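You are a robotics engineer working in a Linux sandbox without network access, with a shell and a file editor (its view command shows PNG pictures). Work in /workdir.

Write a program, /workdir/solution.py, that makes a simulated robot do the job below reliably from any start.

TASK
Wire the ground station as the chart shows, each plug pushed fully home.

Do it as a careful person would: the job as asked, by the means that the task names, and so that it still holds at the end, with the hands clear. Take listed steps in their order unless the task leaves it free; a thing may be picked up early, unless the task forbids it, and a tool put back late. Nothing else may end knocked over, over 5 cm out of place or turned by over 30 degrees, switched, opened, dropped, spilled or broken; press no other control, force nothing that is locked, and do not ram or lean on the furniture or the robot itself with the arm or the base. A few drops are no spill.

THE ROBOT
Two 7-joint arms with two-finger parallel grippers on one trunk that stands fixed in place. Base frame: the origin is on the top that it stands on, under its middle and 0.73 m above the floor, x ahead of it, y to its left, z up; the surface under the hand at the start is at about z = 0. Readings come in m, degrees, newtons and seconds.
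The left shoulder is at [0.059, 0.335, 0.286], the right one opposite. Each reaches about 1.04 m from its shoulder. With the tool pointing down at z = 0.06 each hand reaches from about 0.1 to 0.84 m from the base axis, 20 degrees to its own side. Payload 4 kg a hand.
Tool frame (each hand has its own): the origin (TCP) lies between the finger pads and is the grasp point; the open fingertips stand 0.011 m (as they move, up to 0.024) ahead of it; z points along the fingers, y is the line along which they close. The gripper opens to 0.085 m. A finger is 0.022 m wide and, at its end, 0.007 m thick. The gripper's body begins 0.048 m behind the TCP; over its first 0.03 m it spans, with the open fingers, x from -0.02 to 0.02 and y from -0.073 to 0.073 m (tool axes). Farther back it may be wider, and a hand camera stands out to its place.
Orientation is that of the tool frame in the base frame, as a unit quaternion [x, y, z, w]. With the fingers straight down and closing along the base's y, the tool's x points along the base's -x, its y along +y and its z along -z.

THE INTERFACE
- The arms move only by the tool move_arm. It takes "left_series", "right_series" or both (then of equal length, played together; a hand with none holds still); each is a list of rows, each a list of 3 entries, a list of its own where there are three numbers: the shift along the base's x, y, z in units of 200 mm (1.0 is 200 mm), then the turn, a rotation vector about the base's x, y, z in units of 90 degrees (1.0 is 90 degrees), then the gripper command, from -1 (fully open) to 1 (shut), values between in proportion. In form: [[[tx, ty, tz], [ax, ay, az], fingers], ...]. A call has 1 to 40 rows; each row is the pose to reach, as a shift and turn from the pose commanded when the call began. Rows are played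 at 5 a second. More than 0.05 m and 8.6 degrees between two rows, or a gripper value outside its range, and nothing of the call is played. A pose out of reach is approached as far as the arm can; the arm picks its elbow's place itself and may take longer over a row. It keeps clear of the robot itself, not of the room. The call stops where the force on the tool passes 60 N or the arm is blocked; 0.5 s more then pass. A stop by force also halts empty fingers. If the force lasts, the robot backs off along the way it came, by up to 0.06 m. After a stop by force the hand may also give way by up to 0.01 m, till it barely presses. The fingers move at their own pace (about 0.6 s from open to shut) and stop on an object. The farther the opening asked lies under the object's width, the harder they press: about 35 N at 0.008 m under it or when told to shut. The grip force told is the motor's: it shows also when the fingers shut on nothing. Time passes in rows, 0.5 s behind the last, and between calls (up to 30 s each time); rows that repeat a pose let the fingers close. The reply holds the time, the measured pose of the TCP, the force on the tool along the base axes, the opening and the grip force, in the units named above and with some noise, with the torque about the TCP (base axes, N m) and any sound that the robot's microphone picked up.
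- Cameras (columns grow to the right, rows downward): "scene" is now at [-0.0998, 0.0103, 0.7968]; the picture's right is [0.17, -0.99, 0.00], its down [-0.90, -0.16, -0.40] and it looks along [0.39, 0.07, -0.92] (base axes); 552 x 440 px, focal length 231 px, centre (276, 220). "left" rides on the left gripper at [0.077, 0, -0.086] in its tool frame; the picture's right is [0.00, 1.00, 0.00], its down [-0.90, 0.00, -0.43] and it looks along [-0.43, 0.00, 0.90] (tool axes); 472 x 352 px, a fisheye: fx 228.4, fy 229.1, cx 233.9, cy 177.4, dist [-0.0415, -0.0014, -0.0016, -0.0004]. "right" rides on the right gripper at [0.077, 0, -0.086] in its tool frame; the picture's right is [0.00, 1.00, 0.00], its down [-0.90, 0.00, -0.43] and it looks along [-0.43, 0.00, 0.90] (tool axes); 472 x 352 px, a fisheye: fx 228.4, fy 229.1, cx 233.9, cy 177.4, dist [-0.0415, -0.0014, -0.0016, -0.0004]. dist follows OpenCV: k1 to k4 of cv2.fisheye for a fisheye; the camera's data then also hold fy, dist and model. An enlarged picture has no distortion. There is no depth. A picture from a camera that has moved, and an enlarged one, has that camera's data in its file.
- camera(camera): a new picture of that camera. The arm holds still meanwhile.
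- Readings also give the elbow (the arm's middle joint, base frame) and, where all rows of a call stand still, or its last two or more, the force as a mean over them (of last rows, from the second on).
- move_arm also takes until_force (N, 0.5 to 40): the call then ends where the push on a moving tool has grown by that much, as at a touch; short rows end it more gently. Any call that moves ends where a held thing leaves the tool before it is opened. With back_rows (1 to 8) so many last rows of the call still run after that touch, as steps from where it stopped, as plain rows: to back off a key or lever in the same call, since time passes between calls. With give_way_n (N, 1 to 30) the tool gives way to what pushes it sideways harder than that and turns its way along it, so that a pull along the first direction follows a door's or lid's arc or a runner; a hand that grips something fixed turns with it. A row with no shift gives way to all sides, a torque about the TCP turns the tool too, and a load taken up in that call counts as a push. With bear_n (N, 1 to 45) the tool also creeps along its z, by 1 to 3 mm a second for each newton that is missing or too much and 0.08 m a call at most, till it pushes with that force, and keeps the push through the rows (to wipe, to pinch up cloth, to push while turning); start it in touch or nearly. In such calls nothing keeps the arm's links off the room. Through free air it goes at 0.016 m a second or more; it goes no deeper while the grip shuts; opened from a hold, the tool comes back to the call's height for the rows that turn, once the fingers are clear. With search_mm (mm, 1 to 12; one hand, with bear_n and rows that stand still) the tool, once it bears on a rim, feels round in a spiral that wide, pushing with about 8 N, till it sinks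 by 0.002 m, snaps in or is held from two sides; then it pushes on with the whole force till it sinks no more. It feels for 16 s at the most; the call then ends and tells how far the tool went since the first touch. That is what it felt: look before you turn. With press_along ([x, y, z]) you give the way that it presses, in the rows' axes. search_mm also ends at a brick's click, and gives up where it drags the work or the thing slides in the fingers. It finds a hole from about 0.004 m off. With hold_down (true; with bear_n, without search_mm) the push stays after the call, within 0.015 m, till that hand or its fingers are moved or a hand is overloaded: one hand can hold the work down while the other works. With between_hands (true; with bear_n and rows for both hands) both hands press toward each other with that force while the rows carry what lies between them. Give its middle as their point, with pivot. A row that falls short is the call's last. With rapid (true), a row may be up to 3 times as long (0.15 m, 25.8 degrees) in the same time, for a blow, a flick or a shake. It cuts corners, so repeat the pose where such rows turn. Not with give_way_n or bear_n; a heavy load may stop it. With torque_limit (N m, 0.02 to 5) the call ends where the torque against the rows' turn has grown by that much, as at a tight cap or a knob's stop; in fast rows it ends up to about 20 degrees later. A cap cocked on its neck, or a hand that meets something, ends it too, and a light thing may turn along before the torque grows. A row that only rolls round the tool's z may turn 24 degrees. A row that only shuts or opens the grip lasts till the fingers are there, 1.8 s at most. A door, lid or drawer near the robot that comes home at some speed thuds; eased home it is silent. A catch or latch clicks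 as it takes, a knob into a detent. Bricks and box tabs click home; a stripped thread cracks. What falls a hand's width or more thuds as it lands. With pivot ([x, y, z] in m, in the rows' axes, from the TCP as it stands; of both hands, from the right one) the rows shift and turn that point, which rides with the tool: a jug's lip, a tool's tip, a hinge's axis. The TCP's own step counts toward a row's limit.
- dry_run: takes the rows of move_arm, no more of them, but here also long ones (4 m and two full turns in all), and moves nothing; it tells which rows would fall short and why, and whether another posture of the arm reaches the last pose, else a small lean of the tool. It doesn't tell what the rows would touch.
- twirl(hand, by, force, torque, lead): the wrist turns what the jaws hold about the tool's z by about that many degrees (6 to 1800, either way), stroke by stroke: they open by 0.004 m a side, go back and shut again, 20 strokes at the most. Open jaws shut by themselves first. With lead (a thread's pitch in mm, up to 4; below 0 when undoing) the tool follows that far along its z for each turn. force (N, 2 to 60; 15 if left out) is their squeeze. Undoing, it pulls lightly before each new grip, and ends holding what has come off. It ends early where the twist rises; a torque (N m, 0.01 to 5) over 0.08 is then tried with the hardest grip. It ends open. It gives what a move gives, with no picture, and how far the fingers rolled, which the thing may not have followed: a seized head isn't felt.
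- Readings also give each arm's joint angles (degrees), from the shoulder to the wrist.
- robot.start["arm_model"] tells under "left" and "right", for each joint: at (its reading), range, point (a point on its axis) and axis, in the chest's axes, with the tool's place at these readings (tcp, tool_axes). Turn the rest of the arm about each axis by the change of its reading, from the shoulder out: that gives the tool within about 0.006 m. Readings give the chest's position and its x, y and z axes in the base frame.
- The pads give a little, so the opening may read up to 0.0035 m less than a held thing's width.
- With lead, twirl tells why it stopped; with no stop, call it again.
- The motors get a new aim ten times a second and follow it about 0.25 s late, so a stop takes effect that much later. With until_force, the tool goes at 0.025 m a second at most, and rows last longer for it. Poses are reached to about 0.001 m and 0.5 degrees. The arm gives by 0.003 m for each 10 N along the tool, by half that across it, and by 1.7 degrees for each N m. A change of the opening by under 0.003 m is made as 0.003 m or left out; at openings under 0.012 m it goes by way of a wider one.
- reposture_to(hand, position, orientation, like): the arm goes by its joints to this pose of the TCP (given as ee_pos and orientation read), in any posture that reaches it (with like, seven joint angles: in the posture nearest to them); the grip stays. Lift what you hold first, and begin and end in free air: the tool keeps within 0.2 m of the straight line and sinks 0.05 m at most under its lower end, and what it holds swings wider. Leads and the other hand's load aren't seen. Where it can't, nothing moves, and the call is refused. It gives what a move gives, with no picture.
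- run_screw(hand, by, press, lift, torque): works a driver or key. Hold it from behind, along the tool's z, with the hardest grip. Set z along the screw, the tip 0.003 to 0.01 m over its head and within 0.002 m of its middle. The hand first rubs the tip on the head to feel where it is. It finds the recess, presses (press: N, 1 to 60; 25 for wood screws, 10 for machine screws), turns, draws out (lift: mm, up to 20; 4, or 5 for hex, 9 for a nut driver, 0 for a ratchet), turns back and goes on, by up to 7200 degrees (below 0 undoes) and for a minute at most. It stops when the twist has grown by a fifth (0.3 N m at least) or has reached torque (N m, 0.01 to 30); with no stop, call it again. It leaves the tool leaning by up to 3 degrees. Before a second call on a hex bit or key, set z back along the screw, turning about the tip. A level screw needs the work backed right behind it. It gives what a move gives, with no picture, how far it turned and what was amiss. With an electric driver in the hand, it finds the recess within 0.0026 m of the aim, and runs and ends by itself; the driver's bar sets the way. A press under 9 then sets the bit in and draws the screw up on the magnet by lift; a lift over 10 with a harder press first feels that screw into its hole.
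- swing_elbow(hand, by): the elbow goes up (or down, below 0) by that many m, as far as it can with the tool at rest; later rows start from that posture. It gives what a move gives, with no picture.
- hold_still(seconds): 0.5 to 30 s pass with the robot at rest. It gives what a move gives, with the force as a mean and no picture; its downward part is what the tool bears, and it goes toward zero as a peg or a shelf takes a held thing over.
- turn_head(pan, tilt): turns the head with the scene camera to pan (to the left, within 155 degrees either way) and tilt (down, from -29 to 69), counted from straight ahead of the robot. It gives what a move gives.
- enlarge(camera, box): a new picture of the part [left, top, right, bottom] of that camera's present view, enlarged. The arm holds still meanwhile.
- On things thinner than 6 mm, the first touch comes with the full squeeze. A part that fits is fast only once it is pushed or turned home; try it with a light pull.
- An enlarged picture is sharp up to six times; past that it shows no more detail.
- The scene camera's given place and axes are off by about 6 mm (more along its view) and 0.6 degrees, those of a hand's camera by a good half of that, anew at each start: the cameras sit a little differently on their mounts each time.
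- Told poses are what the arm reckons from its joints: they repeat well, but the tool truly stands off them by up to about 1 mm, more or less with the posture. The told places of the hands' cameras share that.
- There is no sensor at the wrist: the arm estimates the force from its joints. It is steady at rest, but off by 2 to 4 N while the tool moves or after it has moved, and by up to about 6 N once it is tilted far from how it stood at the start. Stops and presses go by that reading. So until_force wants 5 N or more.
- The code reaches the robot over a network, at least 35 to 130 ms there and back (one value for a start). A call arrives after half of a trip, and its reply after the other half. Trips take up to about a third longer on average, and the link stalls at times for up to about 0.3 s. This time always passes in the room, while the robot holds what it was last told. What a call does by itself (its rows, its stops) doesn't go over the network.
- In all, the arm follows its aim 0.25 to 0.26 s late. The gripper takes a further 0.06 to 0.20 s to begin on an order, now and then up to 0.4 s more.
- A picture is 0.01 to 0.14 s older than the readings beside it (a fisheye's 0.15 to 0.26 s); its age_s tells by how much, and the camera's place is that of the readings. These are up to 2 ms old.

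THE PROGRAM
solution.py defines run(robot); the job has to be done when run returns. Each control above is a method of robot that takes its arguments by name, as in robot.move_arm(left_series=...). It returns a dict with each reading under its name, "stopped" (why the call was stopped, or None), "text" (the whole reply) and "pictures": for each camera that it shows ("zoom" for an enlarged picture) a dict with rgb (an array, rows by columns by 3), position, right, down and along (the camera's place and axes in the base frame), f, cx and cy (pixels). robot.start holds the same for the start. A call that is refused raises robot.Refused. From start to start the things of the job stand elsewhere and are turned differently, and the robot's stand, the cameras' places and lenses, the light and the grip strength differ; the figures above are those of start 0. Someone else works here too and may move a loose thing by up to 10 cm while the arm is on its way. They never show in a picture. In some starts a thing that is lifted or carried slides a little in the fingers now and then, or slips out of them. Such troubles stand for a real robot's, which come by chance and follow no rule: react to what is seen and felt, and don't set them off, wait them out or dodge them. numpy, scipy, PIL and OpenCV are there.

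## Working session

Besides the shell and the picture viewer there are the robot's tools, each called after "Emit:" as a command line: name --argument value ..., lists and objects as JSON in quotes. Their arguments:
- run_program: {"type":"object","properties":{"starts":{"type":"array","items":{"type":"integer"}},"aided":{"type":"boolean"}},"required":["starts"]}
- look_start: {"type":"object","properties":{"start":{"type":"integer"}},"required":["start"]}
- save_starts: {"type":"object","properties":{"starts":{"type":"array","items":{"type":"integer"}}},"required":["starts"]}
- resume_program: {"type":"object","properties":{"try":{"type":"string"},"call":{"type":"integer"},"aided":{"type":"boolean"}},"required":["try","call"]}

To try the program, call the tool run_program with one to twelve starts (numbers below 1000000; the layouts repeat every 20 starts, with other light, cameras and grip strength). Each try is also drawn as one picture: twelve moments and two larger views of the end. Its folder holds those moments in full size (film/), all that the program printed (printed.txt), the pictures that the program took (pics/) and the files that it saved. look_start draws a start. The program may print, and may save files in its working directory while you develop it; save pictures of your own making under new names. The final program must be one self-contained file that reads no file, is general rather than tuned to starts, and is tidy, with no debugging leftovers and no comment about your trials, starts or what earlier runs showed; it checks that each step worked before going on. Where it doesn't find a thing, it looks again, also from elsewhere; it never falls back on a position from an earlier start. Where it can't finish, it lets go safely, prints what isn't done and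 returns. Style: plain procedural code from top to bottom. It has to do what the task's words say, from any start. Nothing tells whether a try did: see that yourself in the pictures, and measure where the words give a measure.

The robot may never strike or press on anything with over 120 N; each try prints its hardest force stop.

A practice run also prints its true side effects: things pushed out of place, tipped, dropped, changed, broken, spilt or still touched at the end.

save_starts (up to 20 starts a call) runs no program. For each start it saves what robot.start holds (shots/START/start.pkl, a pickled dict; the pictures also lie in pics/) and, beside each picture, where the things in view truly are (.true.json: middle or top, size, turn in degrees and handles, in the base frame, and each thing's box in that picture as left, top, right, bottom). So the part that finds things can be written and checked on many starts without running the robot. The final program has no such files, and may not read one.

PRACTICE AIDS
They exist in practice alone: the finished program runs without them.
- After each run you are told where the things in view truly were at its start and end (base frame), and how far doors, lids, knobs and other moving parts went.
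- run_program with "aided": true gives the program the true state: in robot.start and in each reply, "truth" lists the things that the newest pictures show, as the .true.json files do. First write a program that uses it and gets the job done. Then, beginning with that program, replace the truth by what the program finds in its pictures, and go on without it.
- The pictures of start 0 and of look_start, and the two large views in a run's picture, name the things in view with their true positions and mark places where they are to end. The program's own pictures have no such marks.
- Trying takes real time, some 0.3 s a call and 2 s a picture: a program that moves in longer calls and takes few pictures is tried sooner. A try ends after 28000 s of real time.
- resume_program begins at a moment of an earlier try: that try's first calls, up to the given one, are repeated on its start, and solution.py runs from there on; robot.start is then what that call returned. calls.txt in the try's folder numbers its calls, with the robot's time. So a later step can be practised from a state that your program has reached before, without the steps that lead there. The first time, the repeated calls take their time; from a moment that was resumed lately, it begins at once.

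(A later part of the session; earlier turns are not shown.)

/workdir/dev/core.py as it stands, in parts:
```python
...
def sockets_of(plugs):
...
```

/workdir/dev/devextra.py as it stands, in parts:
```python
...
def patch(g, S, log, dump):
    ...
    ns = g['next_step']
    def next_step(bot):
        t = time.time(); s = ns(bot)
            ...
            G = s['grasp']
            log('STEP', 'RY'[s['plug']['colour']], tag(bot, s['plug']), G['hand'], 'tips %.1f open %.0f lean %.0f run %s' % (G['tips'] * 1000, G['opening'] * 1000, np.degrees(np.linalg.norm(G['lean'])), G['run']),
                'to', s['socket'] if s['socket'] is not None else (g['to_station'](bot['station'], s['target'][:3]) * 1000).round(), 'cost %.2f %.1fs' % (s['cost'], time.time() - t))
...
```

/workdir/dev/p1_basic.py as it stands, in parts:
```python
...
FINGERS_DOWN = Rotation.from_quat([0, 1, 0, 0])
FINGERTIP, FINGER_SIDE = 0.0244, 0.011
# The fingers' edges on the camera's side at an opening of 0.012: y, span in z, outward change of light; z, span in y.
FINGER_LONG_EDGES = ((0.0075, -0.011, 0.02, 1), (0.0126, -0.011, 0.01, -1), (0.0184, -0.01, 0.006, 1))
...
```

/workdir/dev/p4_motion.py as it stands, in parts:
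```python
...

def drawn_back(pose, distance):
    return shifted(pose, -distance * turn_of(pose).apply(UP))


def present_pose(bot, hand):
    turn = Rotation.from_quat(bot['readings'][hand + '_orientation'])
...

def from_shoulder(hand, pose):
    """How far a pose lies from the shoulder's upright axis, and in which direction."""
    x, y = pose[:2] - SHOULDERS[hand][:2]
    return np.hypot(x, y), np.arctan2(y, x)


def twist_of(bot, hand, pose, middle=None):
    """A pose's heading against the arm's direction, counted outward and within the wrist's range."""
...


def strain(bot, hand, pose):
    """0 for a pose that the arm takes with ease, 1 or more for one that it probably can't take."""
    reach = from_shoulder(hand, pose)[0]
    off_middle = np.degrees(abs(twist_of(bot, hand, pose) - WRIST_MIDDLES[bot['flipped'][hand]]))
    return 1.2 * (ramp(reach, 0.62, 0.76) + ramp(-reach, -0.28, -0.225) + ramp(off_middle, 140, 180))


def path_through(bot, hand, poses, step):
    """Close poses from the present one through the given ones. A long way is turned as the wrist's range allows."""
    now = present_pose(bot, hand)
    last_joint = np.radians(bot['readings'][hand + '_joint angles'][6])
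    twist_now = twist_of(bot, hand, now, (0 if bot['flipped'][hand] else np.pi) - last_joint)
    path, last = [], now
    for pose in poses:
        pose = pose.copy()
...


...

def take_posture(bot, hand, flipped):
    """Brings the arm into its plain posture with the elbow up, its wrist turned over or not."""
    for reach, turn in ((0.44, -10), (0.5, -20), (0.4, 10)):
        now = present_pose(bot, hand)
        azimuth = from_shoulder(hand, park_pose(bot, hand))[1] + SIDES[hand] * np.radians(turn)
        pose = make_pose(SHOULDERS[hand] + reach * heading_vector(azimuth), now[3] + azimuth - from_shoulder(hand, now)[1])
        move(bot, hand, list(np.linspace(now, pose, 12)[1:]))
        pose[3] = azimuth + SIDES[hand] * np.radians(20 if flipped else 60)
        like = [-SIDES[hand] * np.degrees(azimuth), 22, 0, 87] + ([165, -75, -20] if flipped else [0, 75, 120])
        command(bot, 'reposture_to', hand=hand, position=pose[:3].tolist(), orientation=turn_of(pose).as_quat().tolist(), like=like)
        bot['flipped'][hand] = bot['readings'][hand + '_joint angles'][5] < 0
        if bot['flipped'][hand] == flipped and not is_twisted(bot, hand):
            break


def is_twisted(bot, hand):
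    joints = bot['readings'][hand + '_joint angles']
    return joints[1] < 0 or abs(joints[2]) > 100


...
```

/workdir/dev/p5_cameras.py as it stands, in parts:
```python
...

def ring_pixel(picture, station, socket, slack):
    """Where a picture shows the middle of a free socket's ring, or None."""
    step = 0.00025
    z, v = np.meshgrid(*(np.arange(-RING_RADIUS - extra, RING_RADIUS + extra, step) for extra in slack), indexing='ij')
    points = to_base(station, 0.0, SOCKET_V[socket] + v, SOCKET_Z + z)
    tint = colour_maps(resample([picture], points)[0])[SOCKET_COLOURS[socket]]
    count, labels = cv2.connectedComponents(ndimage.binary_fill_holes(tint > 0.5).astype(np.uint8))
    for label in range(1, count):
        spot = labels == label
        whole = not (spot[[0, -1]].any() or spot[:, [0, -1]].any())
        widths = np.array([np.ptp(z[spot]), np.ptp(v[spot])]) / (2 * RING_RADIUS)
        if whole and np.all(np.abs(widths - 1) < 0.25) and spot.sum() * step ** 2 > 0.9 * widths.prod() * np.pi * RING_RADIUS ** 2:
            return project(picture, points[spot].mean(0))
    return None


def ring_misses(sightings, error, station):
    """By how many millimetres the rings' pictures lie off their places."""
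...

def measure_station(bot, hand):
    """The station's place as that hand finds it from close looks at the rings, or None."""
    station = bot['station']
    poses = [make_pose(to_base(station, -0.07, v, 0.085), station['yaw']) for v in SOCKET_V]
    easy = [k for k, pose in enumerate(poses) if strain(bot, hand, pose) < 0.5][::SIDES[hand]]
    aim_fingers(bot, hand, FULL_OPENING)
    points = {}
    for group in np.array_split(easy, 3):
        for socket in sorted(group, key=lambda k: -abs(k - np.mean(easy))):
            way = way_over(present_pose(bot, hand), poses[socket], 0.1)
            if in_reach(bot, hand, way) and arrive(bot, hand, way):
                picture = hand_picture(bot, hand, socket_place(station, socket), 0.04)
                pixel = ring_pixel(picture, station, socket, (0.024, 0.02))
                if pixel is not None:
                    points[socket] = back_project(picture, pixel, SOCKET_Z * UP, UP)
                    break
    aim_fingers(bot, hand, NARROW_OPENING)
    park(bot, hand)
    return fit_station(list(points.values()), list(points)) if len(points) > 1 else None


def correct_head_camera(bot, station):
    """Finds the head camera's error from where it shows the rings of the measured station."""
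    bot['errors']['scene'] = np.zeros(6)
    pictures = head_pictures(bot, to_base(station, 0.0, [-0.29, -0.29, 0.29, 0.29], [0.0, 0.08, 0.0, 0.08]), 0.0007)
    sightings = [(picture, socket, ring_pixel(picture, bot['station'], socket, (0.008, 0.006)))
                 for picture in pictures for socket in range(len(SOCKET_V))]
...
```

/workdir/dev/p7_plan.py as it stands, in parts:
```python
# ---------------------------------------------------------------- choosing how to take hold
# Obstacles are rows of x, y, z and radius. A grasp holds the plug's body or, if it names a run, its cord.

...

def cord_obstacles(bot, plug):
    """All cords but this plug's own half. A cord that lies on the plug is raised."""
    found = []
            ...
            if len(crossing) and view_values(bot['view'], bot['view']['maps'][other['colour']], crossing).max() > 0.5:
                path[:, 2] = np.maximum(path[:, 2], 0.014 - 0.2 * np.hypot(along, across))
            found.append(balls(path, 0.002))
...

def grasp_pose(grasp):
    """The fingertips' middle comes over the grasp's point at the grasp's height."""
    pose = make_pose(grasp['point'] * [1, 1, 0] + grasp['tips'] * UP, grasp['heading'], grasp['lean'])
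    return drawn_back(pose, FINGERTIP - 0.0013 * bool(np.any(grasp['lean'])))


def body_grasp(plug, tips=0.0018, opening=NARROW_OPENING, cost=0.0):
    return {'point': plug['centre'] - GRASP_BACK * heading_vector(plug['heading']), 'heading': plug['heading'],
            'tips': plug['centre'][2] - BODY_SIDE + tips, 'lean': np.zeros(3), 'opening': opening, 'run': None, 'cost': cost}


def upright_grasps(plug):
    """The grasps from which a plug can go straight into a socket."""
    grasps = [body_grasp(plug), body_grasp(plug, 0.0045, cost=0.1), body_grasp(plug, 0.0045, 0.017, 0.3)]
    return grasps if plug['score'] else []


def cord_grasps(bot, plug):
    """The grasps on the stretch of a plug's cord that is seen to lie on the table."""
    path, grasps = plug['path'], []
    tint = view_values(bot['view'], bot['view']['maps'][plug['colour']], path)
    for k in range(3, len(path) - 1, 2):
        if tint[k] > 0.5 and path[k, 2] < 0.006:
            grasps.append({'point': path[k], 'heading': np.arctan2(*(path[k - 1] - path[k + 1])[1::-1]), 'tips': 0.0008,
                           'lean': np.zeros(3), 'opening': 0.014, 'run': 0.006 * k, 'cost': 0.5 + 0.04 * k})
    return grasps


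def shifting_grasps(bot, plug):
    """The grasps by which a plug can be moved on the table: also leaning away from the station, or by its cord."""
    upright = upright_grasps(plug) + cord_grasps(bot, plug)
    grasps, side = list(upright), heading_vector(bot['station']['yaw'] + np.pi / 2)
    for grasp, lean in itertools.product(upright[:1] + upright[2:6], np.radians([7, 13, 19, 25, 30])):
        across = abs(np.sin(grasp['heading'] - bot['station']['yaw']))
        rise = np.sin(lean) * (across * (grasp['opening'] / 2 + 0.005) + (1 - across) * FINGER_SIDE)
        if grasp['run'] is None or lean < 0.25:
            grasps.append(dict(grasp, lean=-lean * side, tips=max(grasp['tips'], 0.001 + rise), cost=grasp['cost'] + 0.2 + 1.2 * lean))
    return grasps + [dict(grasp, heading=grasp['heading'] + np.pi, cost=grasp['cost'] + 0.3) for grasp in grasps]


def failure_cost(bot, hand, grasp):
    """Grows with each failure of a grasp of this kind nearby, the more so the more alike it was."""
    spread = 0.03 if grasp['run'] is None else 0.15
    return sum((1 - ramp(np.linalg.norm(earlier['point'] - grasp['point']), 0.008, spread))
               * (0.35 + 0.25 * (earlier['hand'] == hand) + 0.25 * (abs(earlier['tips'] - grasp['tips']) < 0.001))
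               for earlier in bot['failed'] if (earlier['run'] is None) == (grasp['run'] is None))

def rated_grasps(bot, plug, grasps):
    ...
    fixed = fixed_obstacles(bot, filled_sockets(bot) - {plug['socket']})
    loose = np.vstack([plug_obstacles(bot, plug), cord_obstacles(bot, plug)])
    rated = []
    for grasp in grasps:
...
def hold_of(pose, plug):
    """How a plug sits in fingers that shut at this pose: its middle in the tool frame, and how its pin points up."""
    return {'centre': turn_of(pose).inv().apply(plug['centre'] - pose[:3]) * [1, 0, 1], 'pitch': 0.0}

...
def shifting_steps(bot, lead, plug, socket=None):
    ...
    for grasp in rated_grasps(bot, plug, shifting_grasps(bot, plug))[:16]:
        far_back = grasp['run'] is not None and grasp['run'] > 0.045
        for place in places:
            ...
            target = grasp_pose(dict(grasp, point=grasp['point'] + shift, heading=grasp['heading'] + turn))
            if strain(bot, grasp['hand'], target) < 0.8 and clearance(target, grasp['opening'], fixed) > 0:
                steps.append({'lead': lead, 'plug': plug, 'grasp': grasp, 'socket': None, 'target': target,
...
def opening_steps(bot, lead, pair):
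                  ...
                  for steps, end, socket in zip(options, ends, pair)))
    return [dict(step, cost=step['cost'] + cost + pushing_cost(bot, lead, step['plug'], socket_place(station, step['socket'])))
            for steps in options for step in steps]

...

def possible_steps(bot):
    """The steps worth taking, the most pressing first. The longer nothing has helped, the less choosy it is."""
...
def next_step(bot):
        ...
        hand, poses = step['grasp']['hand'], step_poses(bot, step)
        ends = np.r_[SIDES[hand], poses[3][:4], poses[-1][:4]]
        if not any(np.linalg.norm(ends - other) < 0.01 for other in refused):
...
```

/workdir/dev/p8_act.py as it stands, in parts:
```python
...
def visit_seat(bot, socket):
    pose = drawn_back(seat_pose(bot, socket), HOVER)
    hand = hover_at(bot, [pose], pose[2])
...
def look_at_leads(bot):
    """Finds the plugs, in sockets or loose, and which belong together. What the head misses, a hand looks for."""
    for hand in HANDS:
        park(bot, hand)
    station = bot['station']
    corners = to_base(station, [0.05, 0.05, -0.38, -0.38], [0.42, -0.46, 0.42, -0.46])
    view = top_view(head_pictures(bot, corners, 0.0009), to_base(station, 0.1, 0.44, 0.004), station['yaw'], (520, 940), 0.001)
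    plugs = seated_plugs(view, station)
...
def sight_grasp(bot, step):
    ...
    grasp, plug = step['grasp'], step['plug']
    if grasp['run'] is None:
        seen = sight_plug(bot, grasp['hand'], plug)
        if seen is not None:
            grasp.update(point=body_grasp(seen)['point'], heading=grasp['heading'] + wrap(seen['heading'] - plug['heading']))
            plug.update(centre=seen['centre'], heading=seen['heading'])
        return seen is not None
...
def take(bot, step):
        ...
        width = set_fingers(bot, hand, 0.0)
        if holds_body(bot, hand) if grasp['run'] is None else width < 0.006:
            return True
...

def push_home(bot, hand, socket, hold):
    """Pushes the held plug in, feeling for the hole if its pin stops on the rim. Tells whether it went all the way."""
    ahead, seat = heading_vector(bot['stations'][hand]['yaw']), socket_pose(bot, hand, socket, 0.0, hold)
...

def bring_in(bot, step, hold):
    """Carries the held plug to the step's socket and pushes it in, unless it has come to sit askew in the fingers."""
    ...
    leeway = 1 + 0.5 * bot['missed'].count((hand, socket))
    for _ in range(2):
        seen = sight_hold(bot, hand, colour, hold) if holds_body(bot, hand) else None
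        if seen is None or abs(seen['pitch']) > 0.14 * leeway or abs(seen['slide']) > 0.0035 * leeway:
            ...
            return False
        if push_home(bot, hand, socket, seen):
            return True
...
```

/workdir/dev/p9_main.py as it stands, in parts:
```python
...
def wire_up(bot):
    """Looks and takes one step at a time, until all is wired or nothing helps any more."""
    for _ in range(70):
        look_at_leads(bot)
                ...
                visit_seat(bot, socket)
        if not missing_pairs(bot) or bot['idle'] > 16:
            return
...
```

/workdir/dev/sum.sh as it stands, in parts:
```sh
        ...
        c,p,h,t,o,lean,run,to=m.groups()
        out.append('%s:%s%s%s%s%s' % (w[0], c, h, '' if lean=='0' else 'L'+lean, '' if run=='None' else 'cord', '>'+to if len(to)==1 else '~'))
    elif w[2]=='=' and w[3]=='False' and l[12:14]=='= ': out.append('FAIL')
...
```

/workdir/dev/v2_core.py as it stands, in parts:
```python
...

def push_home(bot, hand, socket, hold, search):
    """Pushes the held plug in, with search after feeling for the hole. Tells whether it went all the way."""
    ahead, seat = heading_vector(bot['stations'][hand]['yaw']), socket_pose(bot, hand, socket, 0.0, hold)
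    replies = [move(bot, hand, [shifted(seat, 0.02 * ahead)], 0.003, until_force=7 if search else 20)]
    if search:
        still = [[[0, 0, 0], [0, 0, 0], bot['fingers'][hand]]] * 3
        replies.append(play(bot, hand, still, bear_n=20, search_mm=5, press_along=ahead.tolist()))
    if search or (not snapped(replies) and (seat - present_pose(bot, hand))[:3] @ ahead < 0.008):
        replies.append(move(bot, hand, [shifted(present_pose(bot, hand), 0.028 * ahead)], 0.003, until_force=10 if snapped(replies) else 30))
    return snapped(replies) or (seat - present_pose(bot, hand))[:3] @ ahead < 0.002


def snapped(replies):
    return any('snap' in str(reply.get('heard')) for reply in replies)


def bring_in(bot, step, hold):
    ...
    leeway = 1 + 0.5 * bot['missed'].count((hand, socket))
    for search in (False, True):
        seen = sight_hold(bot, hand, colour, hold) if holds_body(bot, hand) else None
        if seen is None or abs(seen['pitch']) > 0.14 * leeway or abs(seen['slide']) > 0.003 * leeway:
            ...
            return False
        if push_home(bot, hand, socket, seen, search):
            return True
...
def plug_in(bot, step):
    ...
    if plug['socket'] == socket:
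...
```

View /workdir/tmp/a.png

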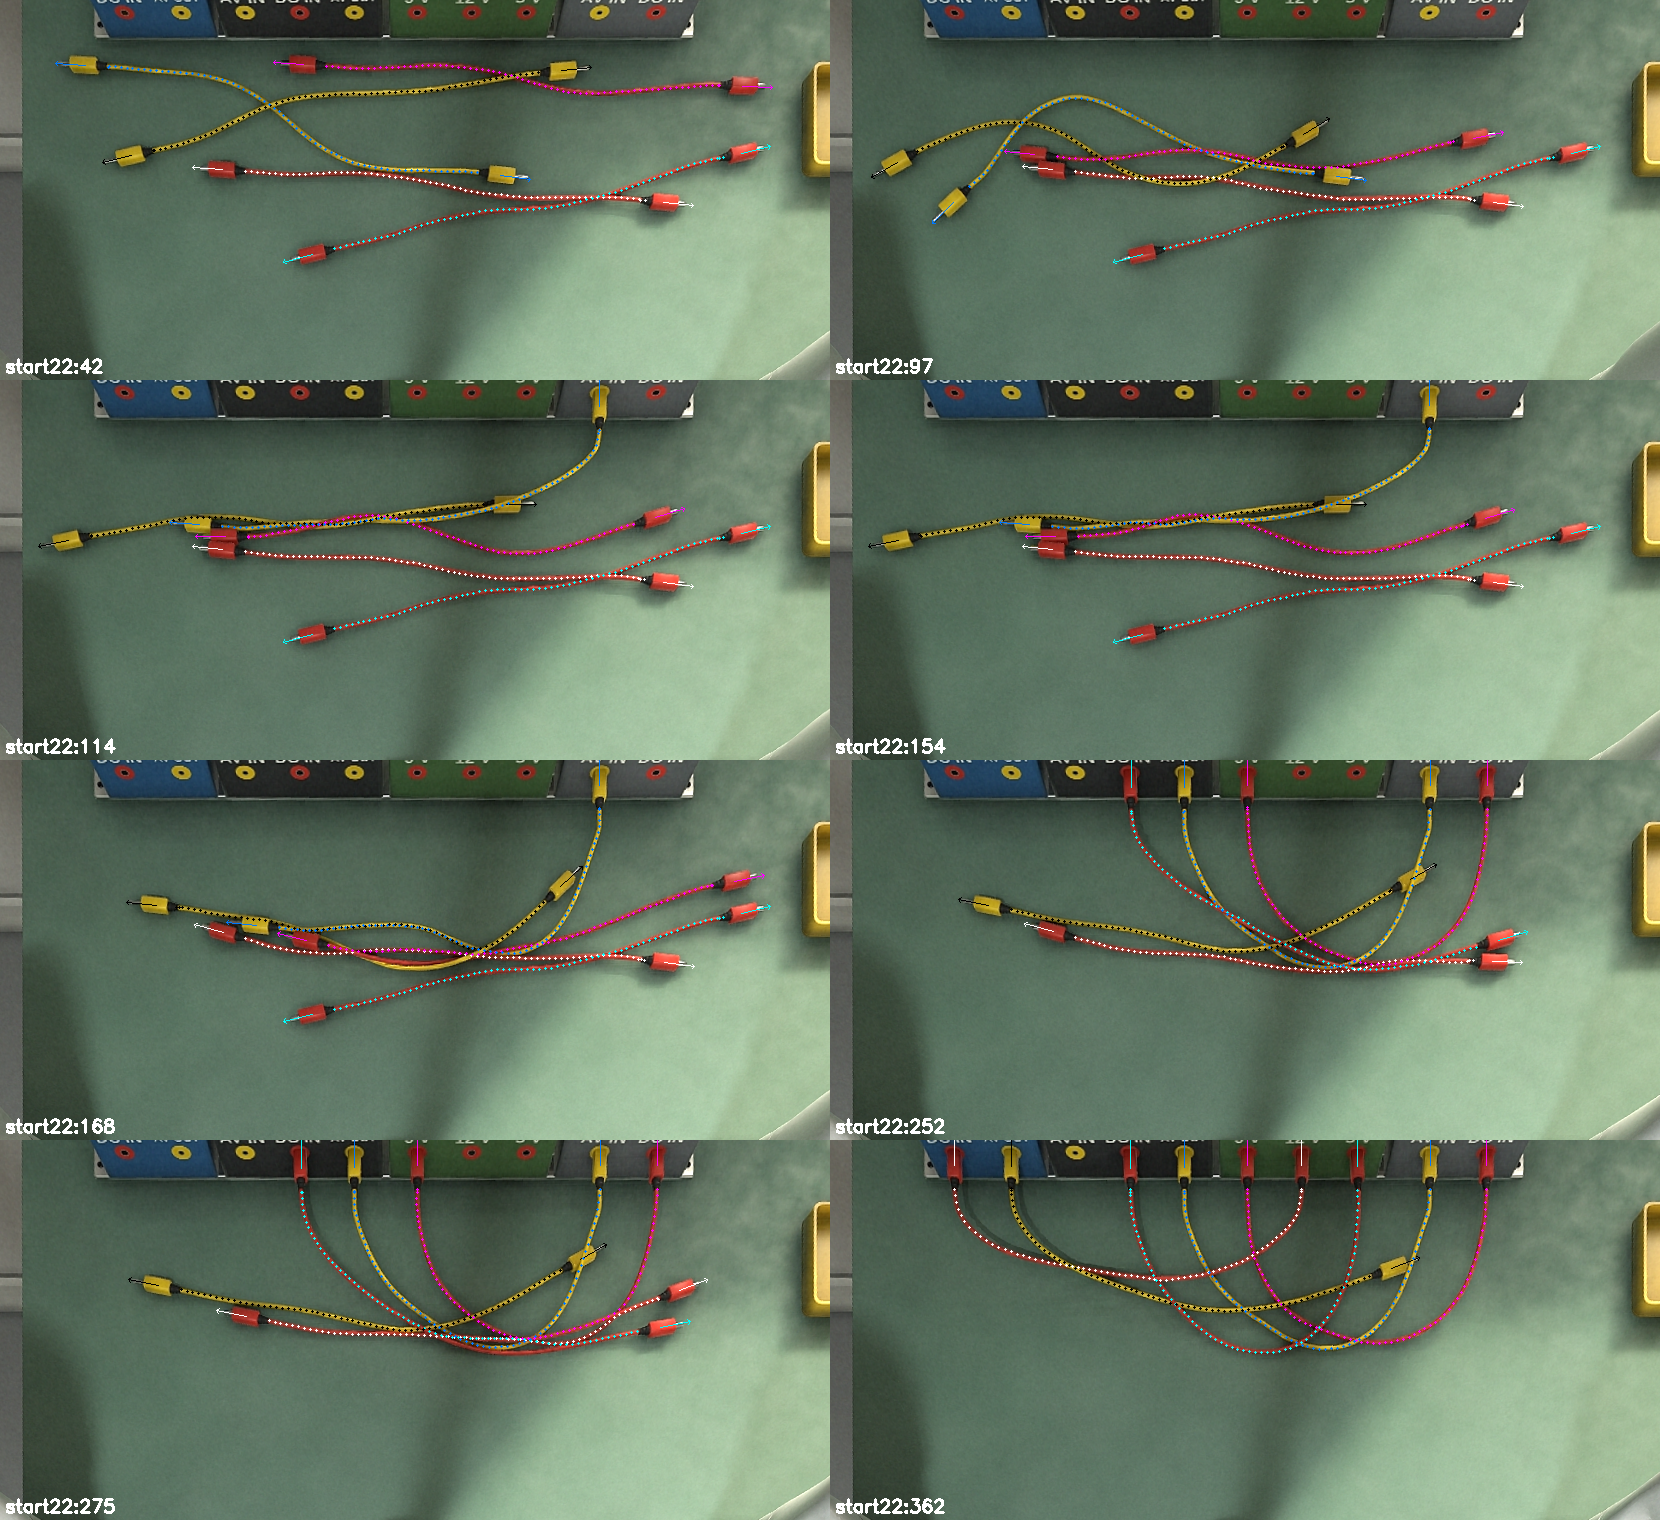

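```bash
cd /workdir && cat > dev/ed.py <<'EOF'
def edit(p, *pairs):
    p='/workdir/dev/'+p; s=open(p).read()
    for a,b in pairs:
        assert s.count(a)==1, (p, s.count(a), a)
        s=s.replace(a,b)
    open(p,'w').write(s)
def swap(p, start, stop, new):
    p='/workdir/dev/'+p; s=open(p).read()
    a=s.index(start); b=s.index(stop, a+1) if stop else len(s)
    open(p,'w').write(s[:a]+new+s[b:])
EOF
cd dev && python - <<'EOF'
from ed import *
edit('p1_basic.py', ("FINGERTIP, FINGER_SIDE = 0.0244, 0.011\n", "FINGERTIP, FINGER_SIDE, WRIST_BACK = 0.0244, 0.011, 0.307\n"))
swap('p4_motion.py', 'def from_shoulder', 'def twist_of', '''def from_shoulder(hand, pose):
    """How far the wrist at that pose lies from the shoulder's upright axis, and in which direction."""
    x, y = pose[:2] + WRIST_BACK * np.array([pose[5], -pose[4]]) - SHOULDERS[hand][:2]
    return np.hypot(x, y), np.arctan2(y, x)


''')
swap('p4_motion.py', 'def strain', 'def path_through', '''def strain(bot, hand, pose):
    """0 for a pose that the arm takes with ease, 1 or more for one that it probably can't take.

    Hard are a long or short reach, a far turn of the last joint, and a lean that stretches the wrist straight.
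    """
    reach, azimuth = from_shoulder(hand, pose)
    off_middle = np.degrees(abs(twist_of(bot, hand, pose) - WRIST_MIDDLES[bot['flipped'][hand]]))
    sideways, inward = (pose[4:] @ heading_vector(azimuth + turn) for turn in (0, np.pi / 2))
    bend = np.hypot(max(2.4 * (reach - 0.205) + 3.5 * (pose[2] - 0.03) + inward, 0), sideways)
    stretched = ramp(-bend, -0.25, -0.1) * ramp(np.linalg.norm(pose[4:]), 0, 0.1)
    return 1.2 * (ramp(reach, 0.62, 0.76) + ramp(-reach, -0.28, -0.225) + ramp(off_middle, 140, 180) + stretched)


''')
swap('p4_motion.py', 'def take_posture', 'def is_twisted', '''def take_posture(bot, hand, flipped):
    """Brings the arm into its plain posture with the elbow up, its wrist turned over or not, high above the table."""
    for reach, turn in ((0.44, -10), (0.5, -20), (0.4, 10)):
        if is_twisted(bot, hand):
            command(bot, 'swing_elbow', hand=hand, by=0.2)
        now = present_pose(bot, hand)
        azimuth = from_shoulder(hand, park_pose(bot, hand))[1] + SIDES[hand] * np.radians(turn)
        pose = make_pose(SHOULDERS[hand] + reach * heading_vector(azimuth), now[3] + azimuth - from_shoulder(hand, now)[1])
        move(bot, hand, list(np.linspace(at_height(now, pose[2]), pose, 12)))
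        if present_pose(bot, hand)[2] > pose[2] - 0.05:
            pose[3] = azimuth + SIDES[hand] * np.radians(20 if flipped else 60)
            like = [-SIDES[hand] * np.degrees(azimuth), 22, 0, 87] + ([165, -75, -20] if flipped else [0, 75, 120])
            command(bot, 'reposture_to', hand=hand, position=pose[:3].tolist(), orientation=turn_of(pose).as_quat().tolist(), like=like)
            bot['flipped'][hand] = bot['readings'][hand + '_joint angles'][5] < 0
        if bot['flipped'][hand] == flipped and not is_twisted(bot, hand):
            break


''')
edit('p4_motion.py', ("    return joints[1] < 0 or abs(joints[2]) > 100\n", "    return joints[1] < 0 or abs(joints[2]) > 100 or (joints[5] < 0) != bot['flipped'][hand]\n"),
('''def drawn_back(pose, distance):
    return shifted(pose, -distance * turn_of(pose).apply(UP))


''', '''def raised(pose, rise):
    return shifted(pose, rise * UP)


'''))
swap('p5_cameras.py', 'def ring_pixel', 'def ring_misses', '''def ring_pixel(picture, station, socket, slack):
    """Where a picture shows the middle of a free socket's ring, or None. The slack is given upward and sideways."""
    step = 0.00025
    z, v = np.meshgrid(*(np.arange(-RING_RADIUS - extra, RING_RADIUS + extra, step) for extra in slack), indexing='ij')
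    points = to_base(station, 0.0, SOCKET_V[socket] + v, SOCKET_Z + z)
    tint = colour_maps(resample([picture], points)[0])[SOCKET_COLOURS[socket]]
    count, labels = cv2.connectedComponents(ndimage.binary_fill_holes(tint > 0.5).astype(np.uint8))
    for spot in sorted((labels == label for label in range(1, count)), key=lambda spot: abs(v[spot].mean())):
        whole = not (spot[[0, -1]].any() or spot[:, [0, -1]].any())
        widths = np.array([np.ptp(z[spot]), np.ptp(v[spot])]) / (2 * RING_RADIUS)
        filled = spot.sum() * step ** 2 > 0.9 * widths.prod() * np.pi * RING_RADIUS ** 2
        if whole and filled and np.all(np.abs(widths - 1) < 0.3):
            return project(picture, points[spot].mean(0))
    return None


''')
swap('p5_cameras.py', 'def measure_station', 'def correct_head_camera', '''def measure_station(bot, hand):
    """The station's place as that hand finds it from close looks at the rings, or None."""
    station = next(iter(bot['stations'].values()), bot['station'])
    easy = [k for k in range(len(SOCKET_V)) if strain(bot, hand, ring_pose(station, k)) < 0.5][::SIDES[hand]]
    aim_fingers(bot, hand, FULL_OPENING)
    points = {}
    for group in np.array_split(easy, 3):
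        for socket in sorted(group, key=lambda k: -abs(k - np.mean(easy))):
            way = way_over(present_pose(bot, hand), ring_pose(station, socket), 0.1)
            if in_reach(bot, hand, way) and arrive(bot, hand, way):
                known = bool(points or bot['stations'])
                picture = hand_picture(bot, hand, socket_place(station, socket), 0.04 if known else 0.06)
                pixel = ring_pixel(picture, station, socket, (0.024, 0.02) if known else (0.04, 0.04))
                if pixel is not None:
                    points[socket] = back_project(picture, pixel, SOCKET_Z * UP, UP)
                    station = dict(station, origin=station['origin'] + points[socket] - socket_place(station, socket))
                    break
    aim_fingers(bot, hand, NARROW_OPENING)
    park(bot, hand)
    if len(points) < 2:
        return None
    station = fit_station(list(points.values()), list(points))
    return station if all(np.linalg.norm(point - socket_place(station, k)) < 0.003 for k, point in points.items()) else None


''')
edit('p5_cameras.py', ("def ring_pixel(", '''def ring_pose(station, socket):
    return make_pose(to_base(station, -0.07, SOCKET_V[socket], 0.085), station['yaw'])


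def ring_pixel('''))
edit('p9_main.py', ('''    for hand in HANDS:
        station = measure_station(bot, hand) if correct_hand_camera(bot, hand) else None
        if station is not None:
            bot['stations'][hand] = station
''', '''    for turn, hand in itertools.product((0.0, 0.5), HANDS):
        if hand not in bot['stations']:
            arrive(bot, hand, [park_pose(bot, hand) + make_pose(-0.1 * turn * UP, SIDES[hand] * turn)])
            station = measure_station(bot, hand) if correct_hand_camera(bot, hand) else None
            if station is not None:
                bot['stations'][hand] = station
'''))

# grasps
swap('p7_plan.py', 'def grasp_pose', 'def failure_cost', '''def grasp_pose(grasp):
    """The fingertips' middle comes over the grasp's point at the grasp's height."""
    pose = make_pose(grasp['point'] * [1, 1, 0] + grasp['tips'] * UP, grasp['heading'], grasp['lean'])
    return shifted(pose, -(FINGERTIP - 0.0013 * bool(np.any(grasp['lean']))) * turn_of(pose).apply(UP))


def plug_grasp(plug, tips=0.0018, opening=NARROW_OPENING, cost=0.0, along=-GRASP_BACK):
    return {'point': plug['centre'] + along * heading_vector(plug['heading']), 'heading': plug['heading'],
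            'tips': plug['centre'][2] - BODY_SIDE + tips, 'lean': np.zeros(3), 'opening': opening, 'along': along,
            'part': 'body' if along < BODY_END + FINGER_SIDE else 'pin', 'cost': cost}


def cord_grasps(bot, plug):
    """The grasps on the stretch of a plug's cord that is seen to lie on the table."""
    path, grasps = plug['path'], []
    tint = view_values(bot['view'], bot['view']['maps'][plug['colour']], path)
    for k in range(2, len(path) - 1, 2):
        if tint[k] > 0.5 and path[k, 2] < 0.006:
            grasps.append({'point': path[k], 'heading': np.arctan2(*(path[k - 1] - path[k + 1])[1::-1]), 'tips': 0.0008,
                           'lean': np.zeros(3), 'opening': 0.014, 'along': BOOT_END - 0.006 * k, 'part': 'cord',
                           'cost': 0.8 + 0.04 * k})
    return grasps


def leaning(station, grasp, degrees):
    """The grasp with the hand leaning away from the station, raised so that the lower finger clears the table."""
    lean, across = np.radians(degrees), abs(np.sin(grasp['heading'] - station['yaw']))
    rise = np.sin(lean) * (across * (grasp['opening'] / 2 + 0.005) + (1 - across) * FINGER_SIDE)
    return dict(grasp, lean=-lean * heading_vector(station['yaw'] + np.pi / 2), tips=max(grasp['tips'], 0.001 + rise),
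                cost=grasp['cost'] + 0.2 + 1.2 * lean)


def plugging_grasps(bot, plug):
    """The grasps from which a plug can go straight into a socket."""
    grasps = [plug_grasp(plug), plug_grasp(plug, 0.0045, cost=0.1), plug_grasp(plug, 0.0045, 0.017, 0.3)]
    if plug['socket'] is None and abs(np.sin(plug['heading'] - bot['station']['yaw'])) > 0.9:
        grasps += [leaning(bot['station'], grasps[0], 7), leaning(bot['station'], dict(grasps[2], tips=0.0), 13)]
    return grasps if plug['score'] else []


def shifting_grasps(bot, plug):
    """The grasps by which a plug can be moved on the table: by any part of it or by its cord, upright or leaning."""
    grasps = cord_grasps(bot, plug)
    grasps += [leaning(bot['station'], grasp, degrees) for grasp in grasps[:4] for degrees in (7, 13)]
    if plug['score']:
        grasps += [plug_grasp(plug), plug_grasp(plug, 0.0045, cost=0.1), plug_grasp(plug, 0.003, 0.012, 0.7, 0.026)]
        grasps += [plug_grasp(plug, 0.0045, 0.017, 0.3 + 12 * abs(along), along) for along in (-0.016, -0.006, 0.006, 0.012, 0.018)]
        grasps += [leaning(bot['station'], grasp, degrees) for degrees in (7, 13, 19, 25, 30)
                   for grasp in (plug_grasp(plug), plug_grasp(plug, opening=0.017, cost=0.2))]
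    return grasps + [dict(grasp, heading=grasp['heading'] + np.pi, cost=grasp['cost'] + 0.3) for grasp in grasps]


''')
s=open('p7_plan.py').read().replace('body_grasp(', 'plug_grasp(').replace('upright_grasps(plug)', 'plugging_grasps(bot, plug)'); open('p7_plan.py','w').write(s)
edit('p7_plan.py', ("# Obstacles are rows of x, y, z and radius. A grasp holds the plug's body or, if it names a run, its cord.", "# Obstacles are rows of x, y, z and radius. A grasp holds a plug's pin, body or cord, some way along it."),
("""    spread = 0.03 if grasp['run'] is None else 0.15
    return sum((1 - ramp(np.linalg.norm(earlier['point'] - grasp['point']), 0.008, spread))""", """    spread = 0.12 if grasp['part'] == 'cord' else 0.022
    return sum((1 - ramp(np.linalg.norm(earlier['point'] - grasp['point']), 0.004, spread))"""),
("(0.35 + 0.25 * (earlier['hand'] == hand)", "(0.5 + 0.25 * (earlier['hand'] == hand)"),
("if (earlier['run'] is None) == (grasp['run'] is None))", "if earlier['part'] == grasp['part'])"),
("""    return {'centre': turn_of(pose).inv().apply(plug['centre'] - pose[:3]) * [1, 0, 1], 'pitch': 0.0}""",
 """    centre, axis = turn_of(pose).inv().apply([plug['centre'] - pose[:3], heading_vector(plug['heading'])])
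    return {'centre': centre * [1, 0, 1], 'pitch': -np.arcsin(axis[2])}"""),
('''def cord_obstacles(bot, plug):
    """All cords but this plug's own half. A cord that lies on the plug is raised."""''', '''def cord_obstacles(bot, plug, slope):
    """All cords but this plug's own half. A cord that lies on the plug is raised and falls off at that slope."""'''),
("0.014 - 0.2 * np.hypot(along, across)", "0.014 - slope * np.hypot(along, across)"),
("plug_obstacles(bot, plug), cord_obstacles(bot, plug)])", "plug_obstacles(bot, plug), cord_obstacles(bot, plug, 0.2)])"),
("plug_obstacles(bot, plug), cord_obstacles(bot, plug)\n", "plug_obstacles(bot, plug), cord_obstacles(bot, plug, 0.0)\n"),
("far_back = grasp['run'] is not None and grasp['run'] > 0.045", "far_back = grasp['along'] < -0.07"),
("""            if strain(bot, grasp['hand'], target) < 0.8 and clearance""", """            if strain(bot, grasp['hand'], target) < 0.9 and clearance"""),
("""    return [dict(step, cost=step['cost'] + cost + pushing_cost(bot, lead, step['plug'], socket_place(station, step['socket'])))
            for steps in options for step in steps]""", """    steps = [dict(step, pair=pair) for steps in options for step in steps]
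    for step in steps:
        step['cost'] += cost + pushing_cost(bot, lead, step['plug'], socket_place(station, step['socket']))
    return steps"""))
swap('p7_plan.py', 'def possible_steps', 'def next_step', '''def walls_in(bot, step, plugs):
    """Whether wiring the step's lead would fill a socket over one of these plugs of other leads."""
    others = [plug for plug in plugs if not any(plug is end for end in step['lead'])]
    return any(np.abs(to_station(bot['station'], plug['centre'])[1] - SOCKET_V[list(step['pair'])]).min() < 0.07 for plug in others)


def lies_against(other, plug):
    points = np.vstack([other['path'], plug_balls(other)[:, :3]])
    return other is not plug and other['socket'] is None and np.linalg.norm(points - plug['centre'], axis=1).min() < 0.025


def within(steps, limit):
    return (step for step in steps if step['grasp']['cost'] < limit)


def possible_steps(bot):
    """The steps worth taking, the most pressing first. The longer nothing has helped, the less choosy it is."""
    partners = {a: b for pair in bot['pairs'] for a, b in (pair, pair[::-1])}
    ends = [(lead, plug) for lead in bot['leads'] for plug in lead]
    patience, last_resorts = 0.15 * bot['idle'], []
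    for lead, plug in ends:
        if plug['socket'] is not None and plug['socket'] not in bot['home']:
            yield from within(plugging_steps(bot, lead, plug, plug['socket']), 4)
    for lead, plug in ends:
        socket = partners.get(other_end(lead, plug)['socket'])
        if plug['socket'] is None and socket is not None and socket not in filled_sockets(bot):
            direct = plugging_steps(bot, lead, plug, socket)
            yield from within(direct, 1.1 + patience)
            shifts = shifting_steps(bot, lead, plug, socket)
            yield from within(shifts, 2.2 + patience)
            yield from within(direct, 2.2 + patience)
            for other_lead, other in ends:
                if lies_against(other, plug):
                    yield from within(shifting_steps(bot, other_lead, other), 2 - patience)
            last_resorts += direct + shifts
    loose = [lead for lead in bot['leads'] if not sockets_of(lead)]
    free = [pair for pair in bot['pairs'] if not filled_sockets(bot) & set(pair)]
    steps = cheapest_first(step for lead in loose for pair in free if SOCKET_COLOURS[pair[0]] == lead[0]['colour']
                           for step in opening_steps(bot, lead, pair))
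    cramped = [plug for plug in all_plugs(loose) if bot['idle'] < 8 and plug['score'] and is_cramped(bot, plug)]
    yield from within((step for step in steps if any(step['plug'] is plug for plug in cramped) and not walls_in(bot, step, cramped)), 1.1)
    for lead, plug in sorted(ends, key=lambda end: -to_station(bot['station'], end[1]['centre'])[0]):
        if any(plug is other for other in cramped):
            yield from within(shifting_steps(bot, lead, plug), 2.6)
    yield from within(steps, 1.4 + patience)
    shifts = [step for lead in loose for plug in lead for step in shifting_steps(bot, lead, plug)]
    yield from sorted(last_resorts + shifts + steps, key=lambda step: step['grasp']['cost'] + 0.1 * step['cost'])


def step_poses(bot, step):
    """The poses of a step from the hand's present place to where it is high up again."""
    hand, pose = step['grasp']['hand'], grasp_pose(step['grasp'])
    way = way_over(present_pose(bot, hand), pose)
    if step['socket'] is None:
        return way + [step['target'], at_height(step['target'], TRAVEL_HEIGHT)]
    before, home = (socket_pose(bot, hand, step['socket'], gap, hold_of(pose, step['plug'])) for gap in (LOOK_GAP, -0.02))
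    return way + way_over(pose, before, CARRY_HEIGHT) + [home]


''')
edit('p7_plan.py', ("poses[3][:4]", "poses[2][:4]"))

s=open('p8_act.py').read().replace('drawn_back(', 'raised('); open('p8_act.py','w').write(s)
edit('p8_act.py', ("""    if grasp['run'] is None:
        seen = sight_plug(bot, grasp['hand'], plug)
        if seen is not None:
            grasp.update(point=body_grasp(seen)['point'], heading=grasp['heading'] + wrap(seen['heading'] - plug['heading']))
""", """    if grasp['part'] != 'cord':
        seen = sight_plug(bot, grasp['hand'], plug)
        if seen is not None:
            grasp.update(point=plug_grasp(seen, along=grasp['along'])['point'],
                         heading=grasp['heading'] + wrap(seen['heading'] - plug['heading']))
"""), ("if holds_body(bot, hand) if grasp['run'] is None else width < 0.006:", "if holds_body(bot, hand) if grasp['part'] == 'body' else width < 0.0062:"))
swap('p8_act.py', 'def push_home', 'def bring_in', '''def push_home(bot, hand, socket, hold, search):
    """Pushes the held plug in, with search after feeling for the hole. Tells whether it went all the way."""
    ahead, seat = heading_vector(bot['stations'][hand]['yaw']), socket_pose(bot, hand, socket, 0.0, hold)
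    replies = []
    for force in (7, 25, 36) if search else (20, 30, 40):
        beyond = shifted(present_pose(bot, hand) if replies else seat, 0.055 * ahead)
        replies.append(move(bot, hand, [beyond], 0.003, until_force=force))
        if force < 10:
            replies.append(play(bot, hand, still_rows(bot, hand), bear_n=20, search_mm=5, press_along=ahead.tolist()))
        gap = (seat - present_pose(bot, hand))[:3] @ ahead
        if snapped(replies) or gap < 0.0005 or (gap > 0.008 and force > 10):
            break
    return snapped(replies) or gap < 0.002


''')
edit('p8_act.py', ("    for _ in range(2):\n        seen = sight_hold", "    for search in (False, True):\n        seen = sight_hold"),
 ("if push_home(bot, hand, socket, seen):", "if push_home(bot, hand, socket, seen, search):"),
 ("        push_home(bot, hand, socket, hold)\n", "        push_home(bot, hand, socket, hold, False)\n"))
edit('p9_main.py', ("for _ in range(70):", "for _ in range(90):"), ("bot['idle'] > 16", "bot['idle'] > 24"))
edit('devextra.py', ("np.degrees(np.linalg.norm(G['lean'])), G['run'])", "np.degrees(np.linalg.norm(G['lean'])), G['part'] + '%d' % round(G['along'] * 1000))"))
edit('sum.sh', ("'' if run=='None' else 'cord'", "'' if run=='body-6' else run"))
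EOF
cd .. && grep -n "drawn_back\|'run'" dev/p*.py; python dev/build.py dev; cat dev/t3.py | head -50
```

```text
import sys; sys.path.insert(0,'/workdir/dev')
from t1 import *
def truth(s):
    T=json.load(open(f'/workdir/shots/{s}/pics/000_scene.true.json'))['things']
    return T
ims=[]
for s in map(int,sys.argv[1:]) if sys.argv[1:] else range(20):
    pics=load(s,'table'); st=find_station(pics); t=time.time()
    view=top_view(pics,to_base(st,0.06,0.44,0.004),st['yaw'],(420,900),0.001)
    uv=to_station(st,view['points'])
    plugs=loose_plugs(view,(uv[...,0]<-0.004)&(uv[...,1]>-0.39),0.2); t1=time.time()-t
    print(s,len(plugs),np.round([p['score'] for p in plugs],2),'%.1fs'%t1)
    plugs=[p for p in plugs if p['score']>0.5]
    im=np.clip(view['rgb']*110/np.median(view['rgb'][...,1]),0,255).astype(np.uint8)[...,::-1].copy()
    out=[]
    for p in plugs:
        others=[q for q in plugs if q is not p and q['colour']==p['colour']]
        joins,_=follow_cord(view,p,others); o=np.argsort([j[0] for j in joins]); path=joins[o[0]][1]
        L=np.linalg.norm(np.diff(path[:-2],axis=0),axis=1).sum()+np.linalg.norm(path[-1]-path[-3])
        out.append('%.1f/%.0f(%.0f)'%(joins[o[0]][0],min(joins[o[1]][0],99),L*1000))
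        cv2.polylines(im,[np.round(view_place(view,path)[:,::-1]).astype(np.int32)],False,(255,255,255))
        cv2.arrowedLine(im,*[tuple(np.round(view_place(view,q)[::-1]).astype(int)) for q in (p['centre'],p['centre']+0.03*heading_vector(p['heading']))],(255,0,0))
    print('    ',' '.join(out),'%.1fs'%(time.time()-t-t1)); ims.append(im[40:380])
if len(ims)%2: ims.append(0*ims[0])
cv2.imwrite('tmp/a.png',np.vstack([np.hstack(ims[i:i+2]) for i in range(0,min(len(ims),10),2)]))
```

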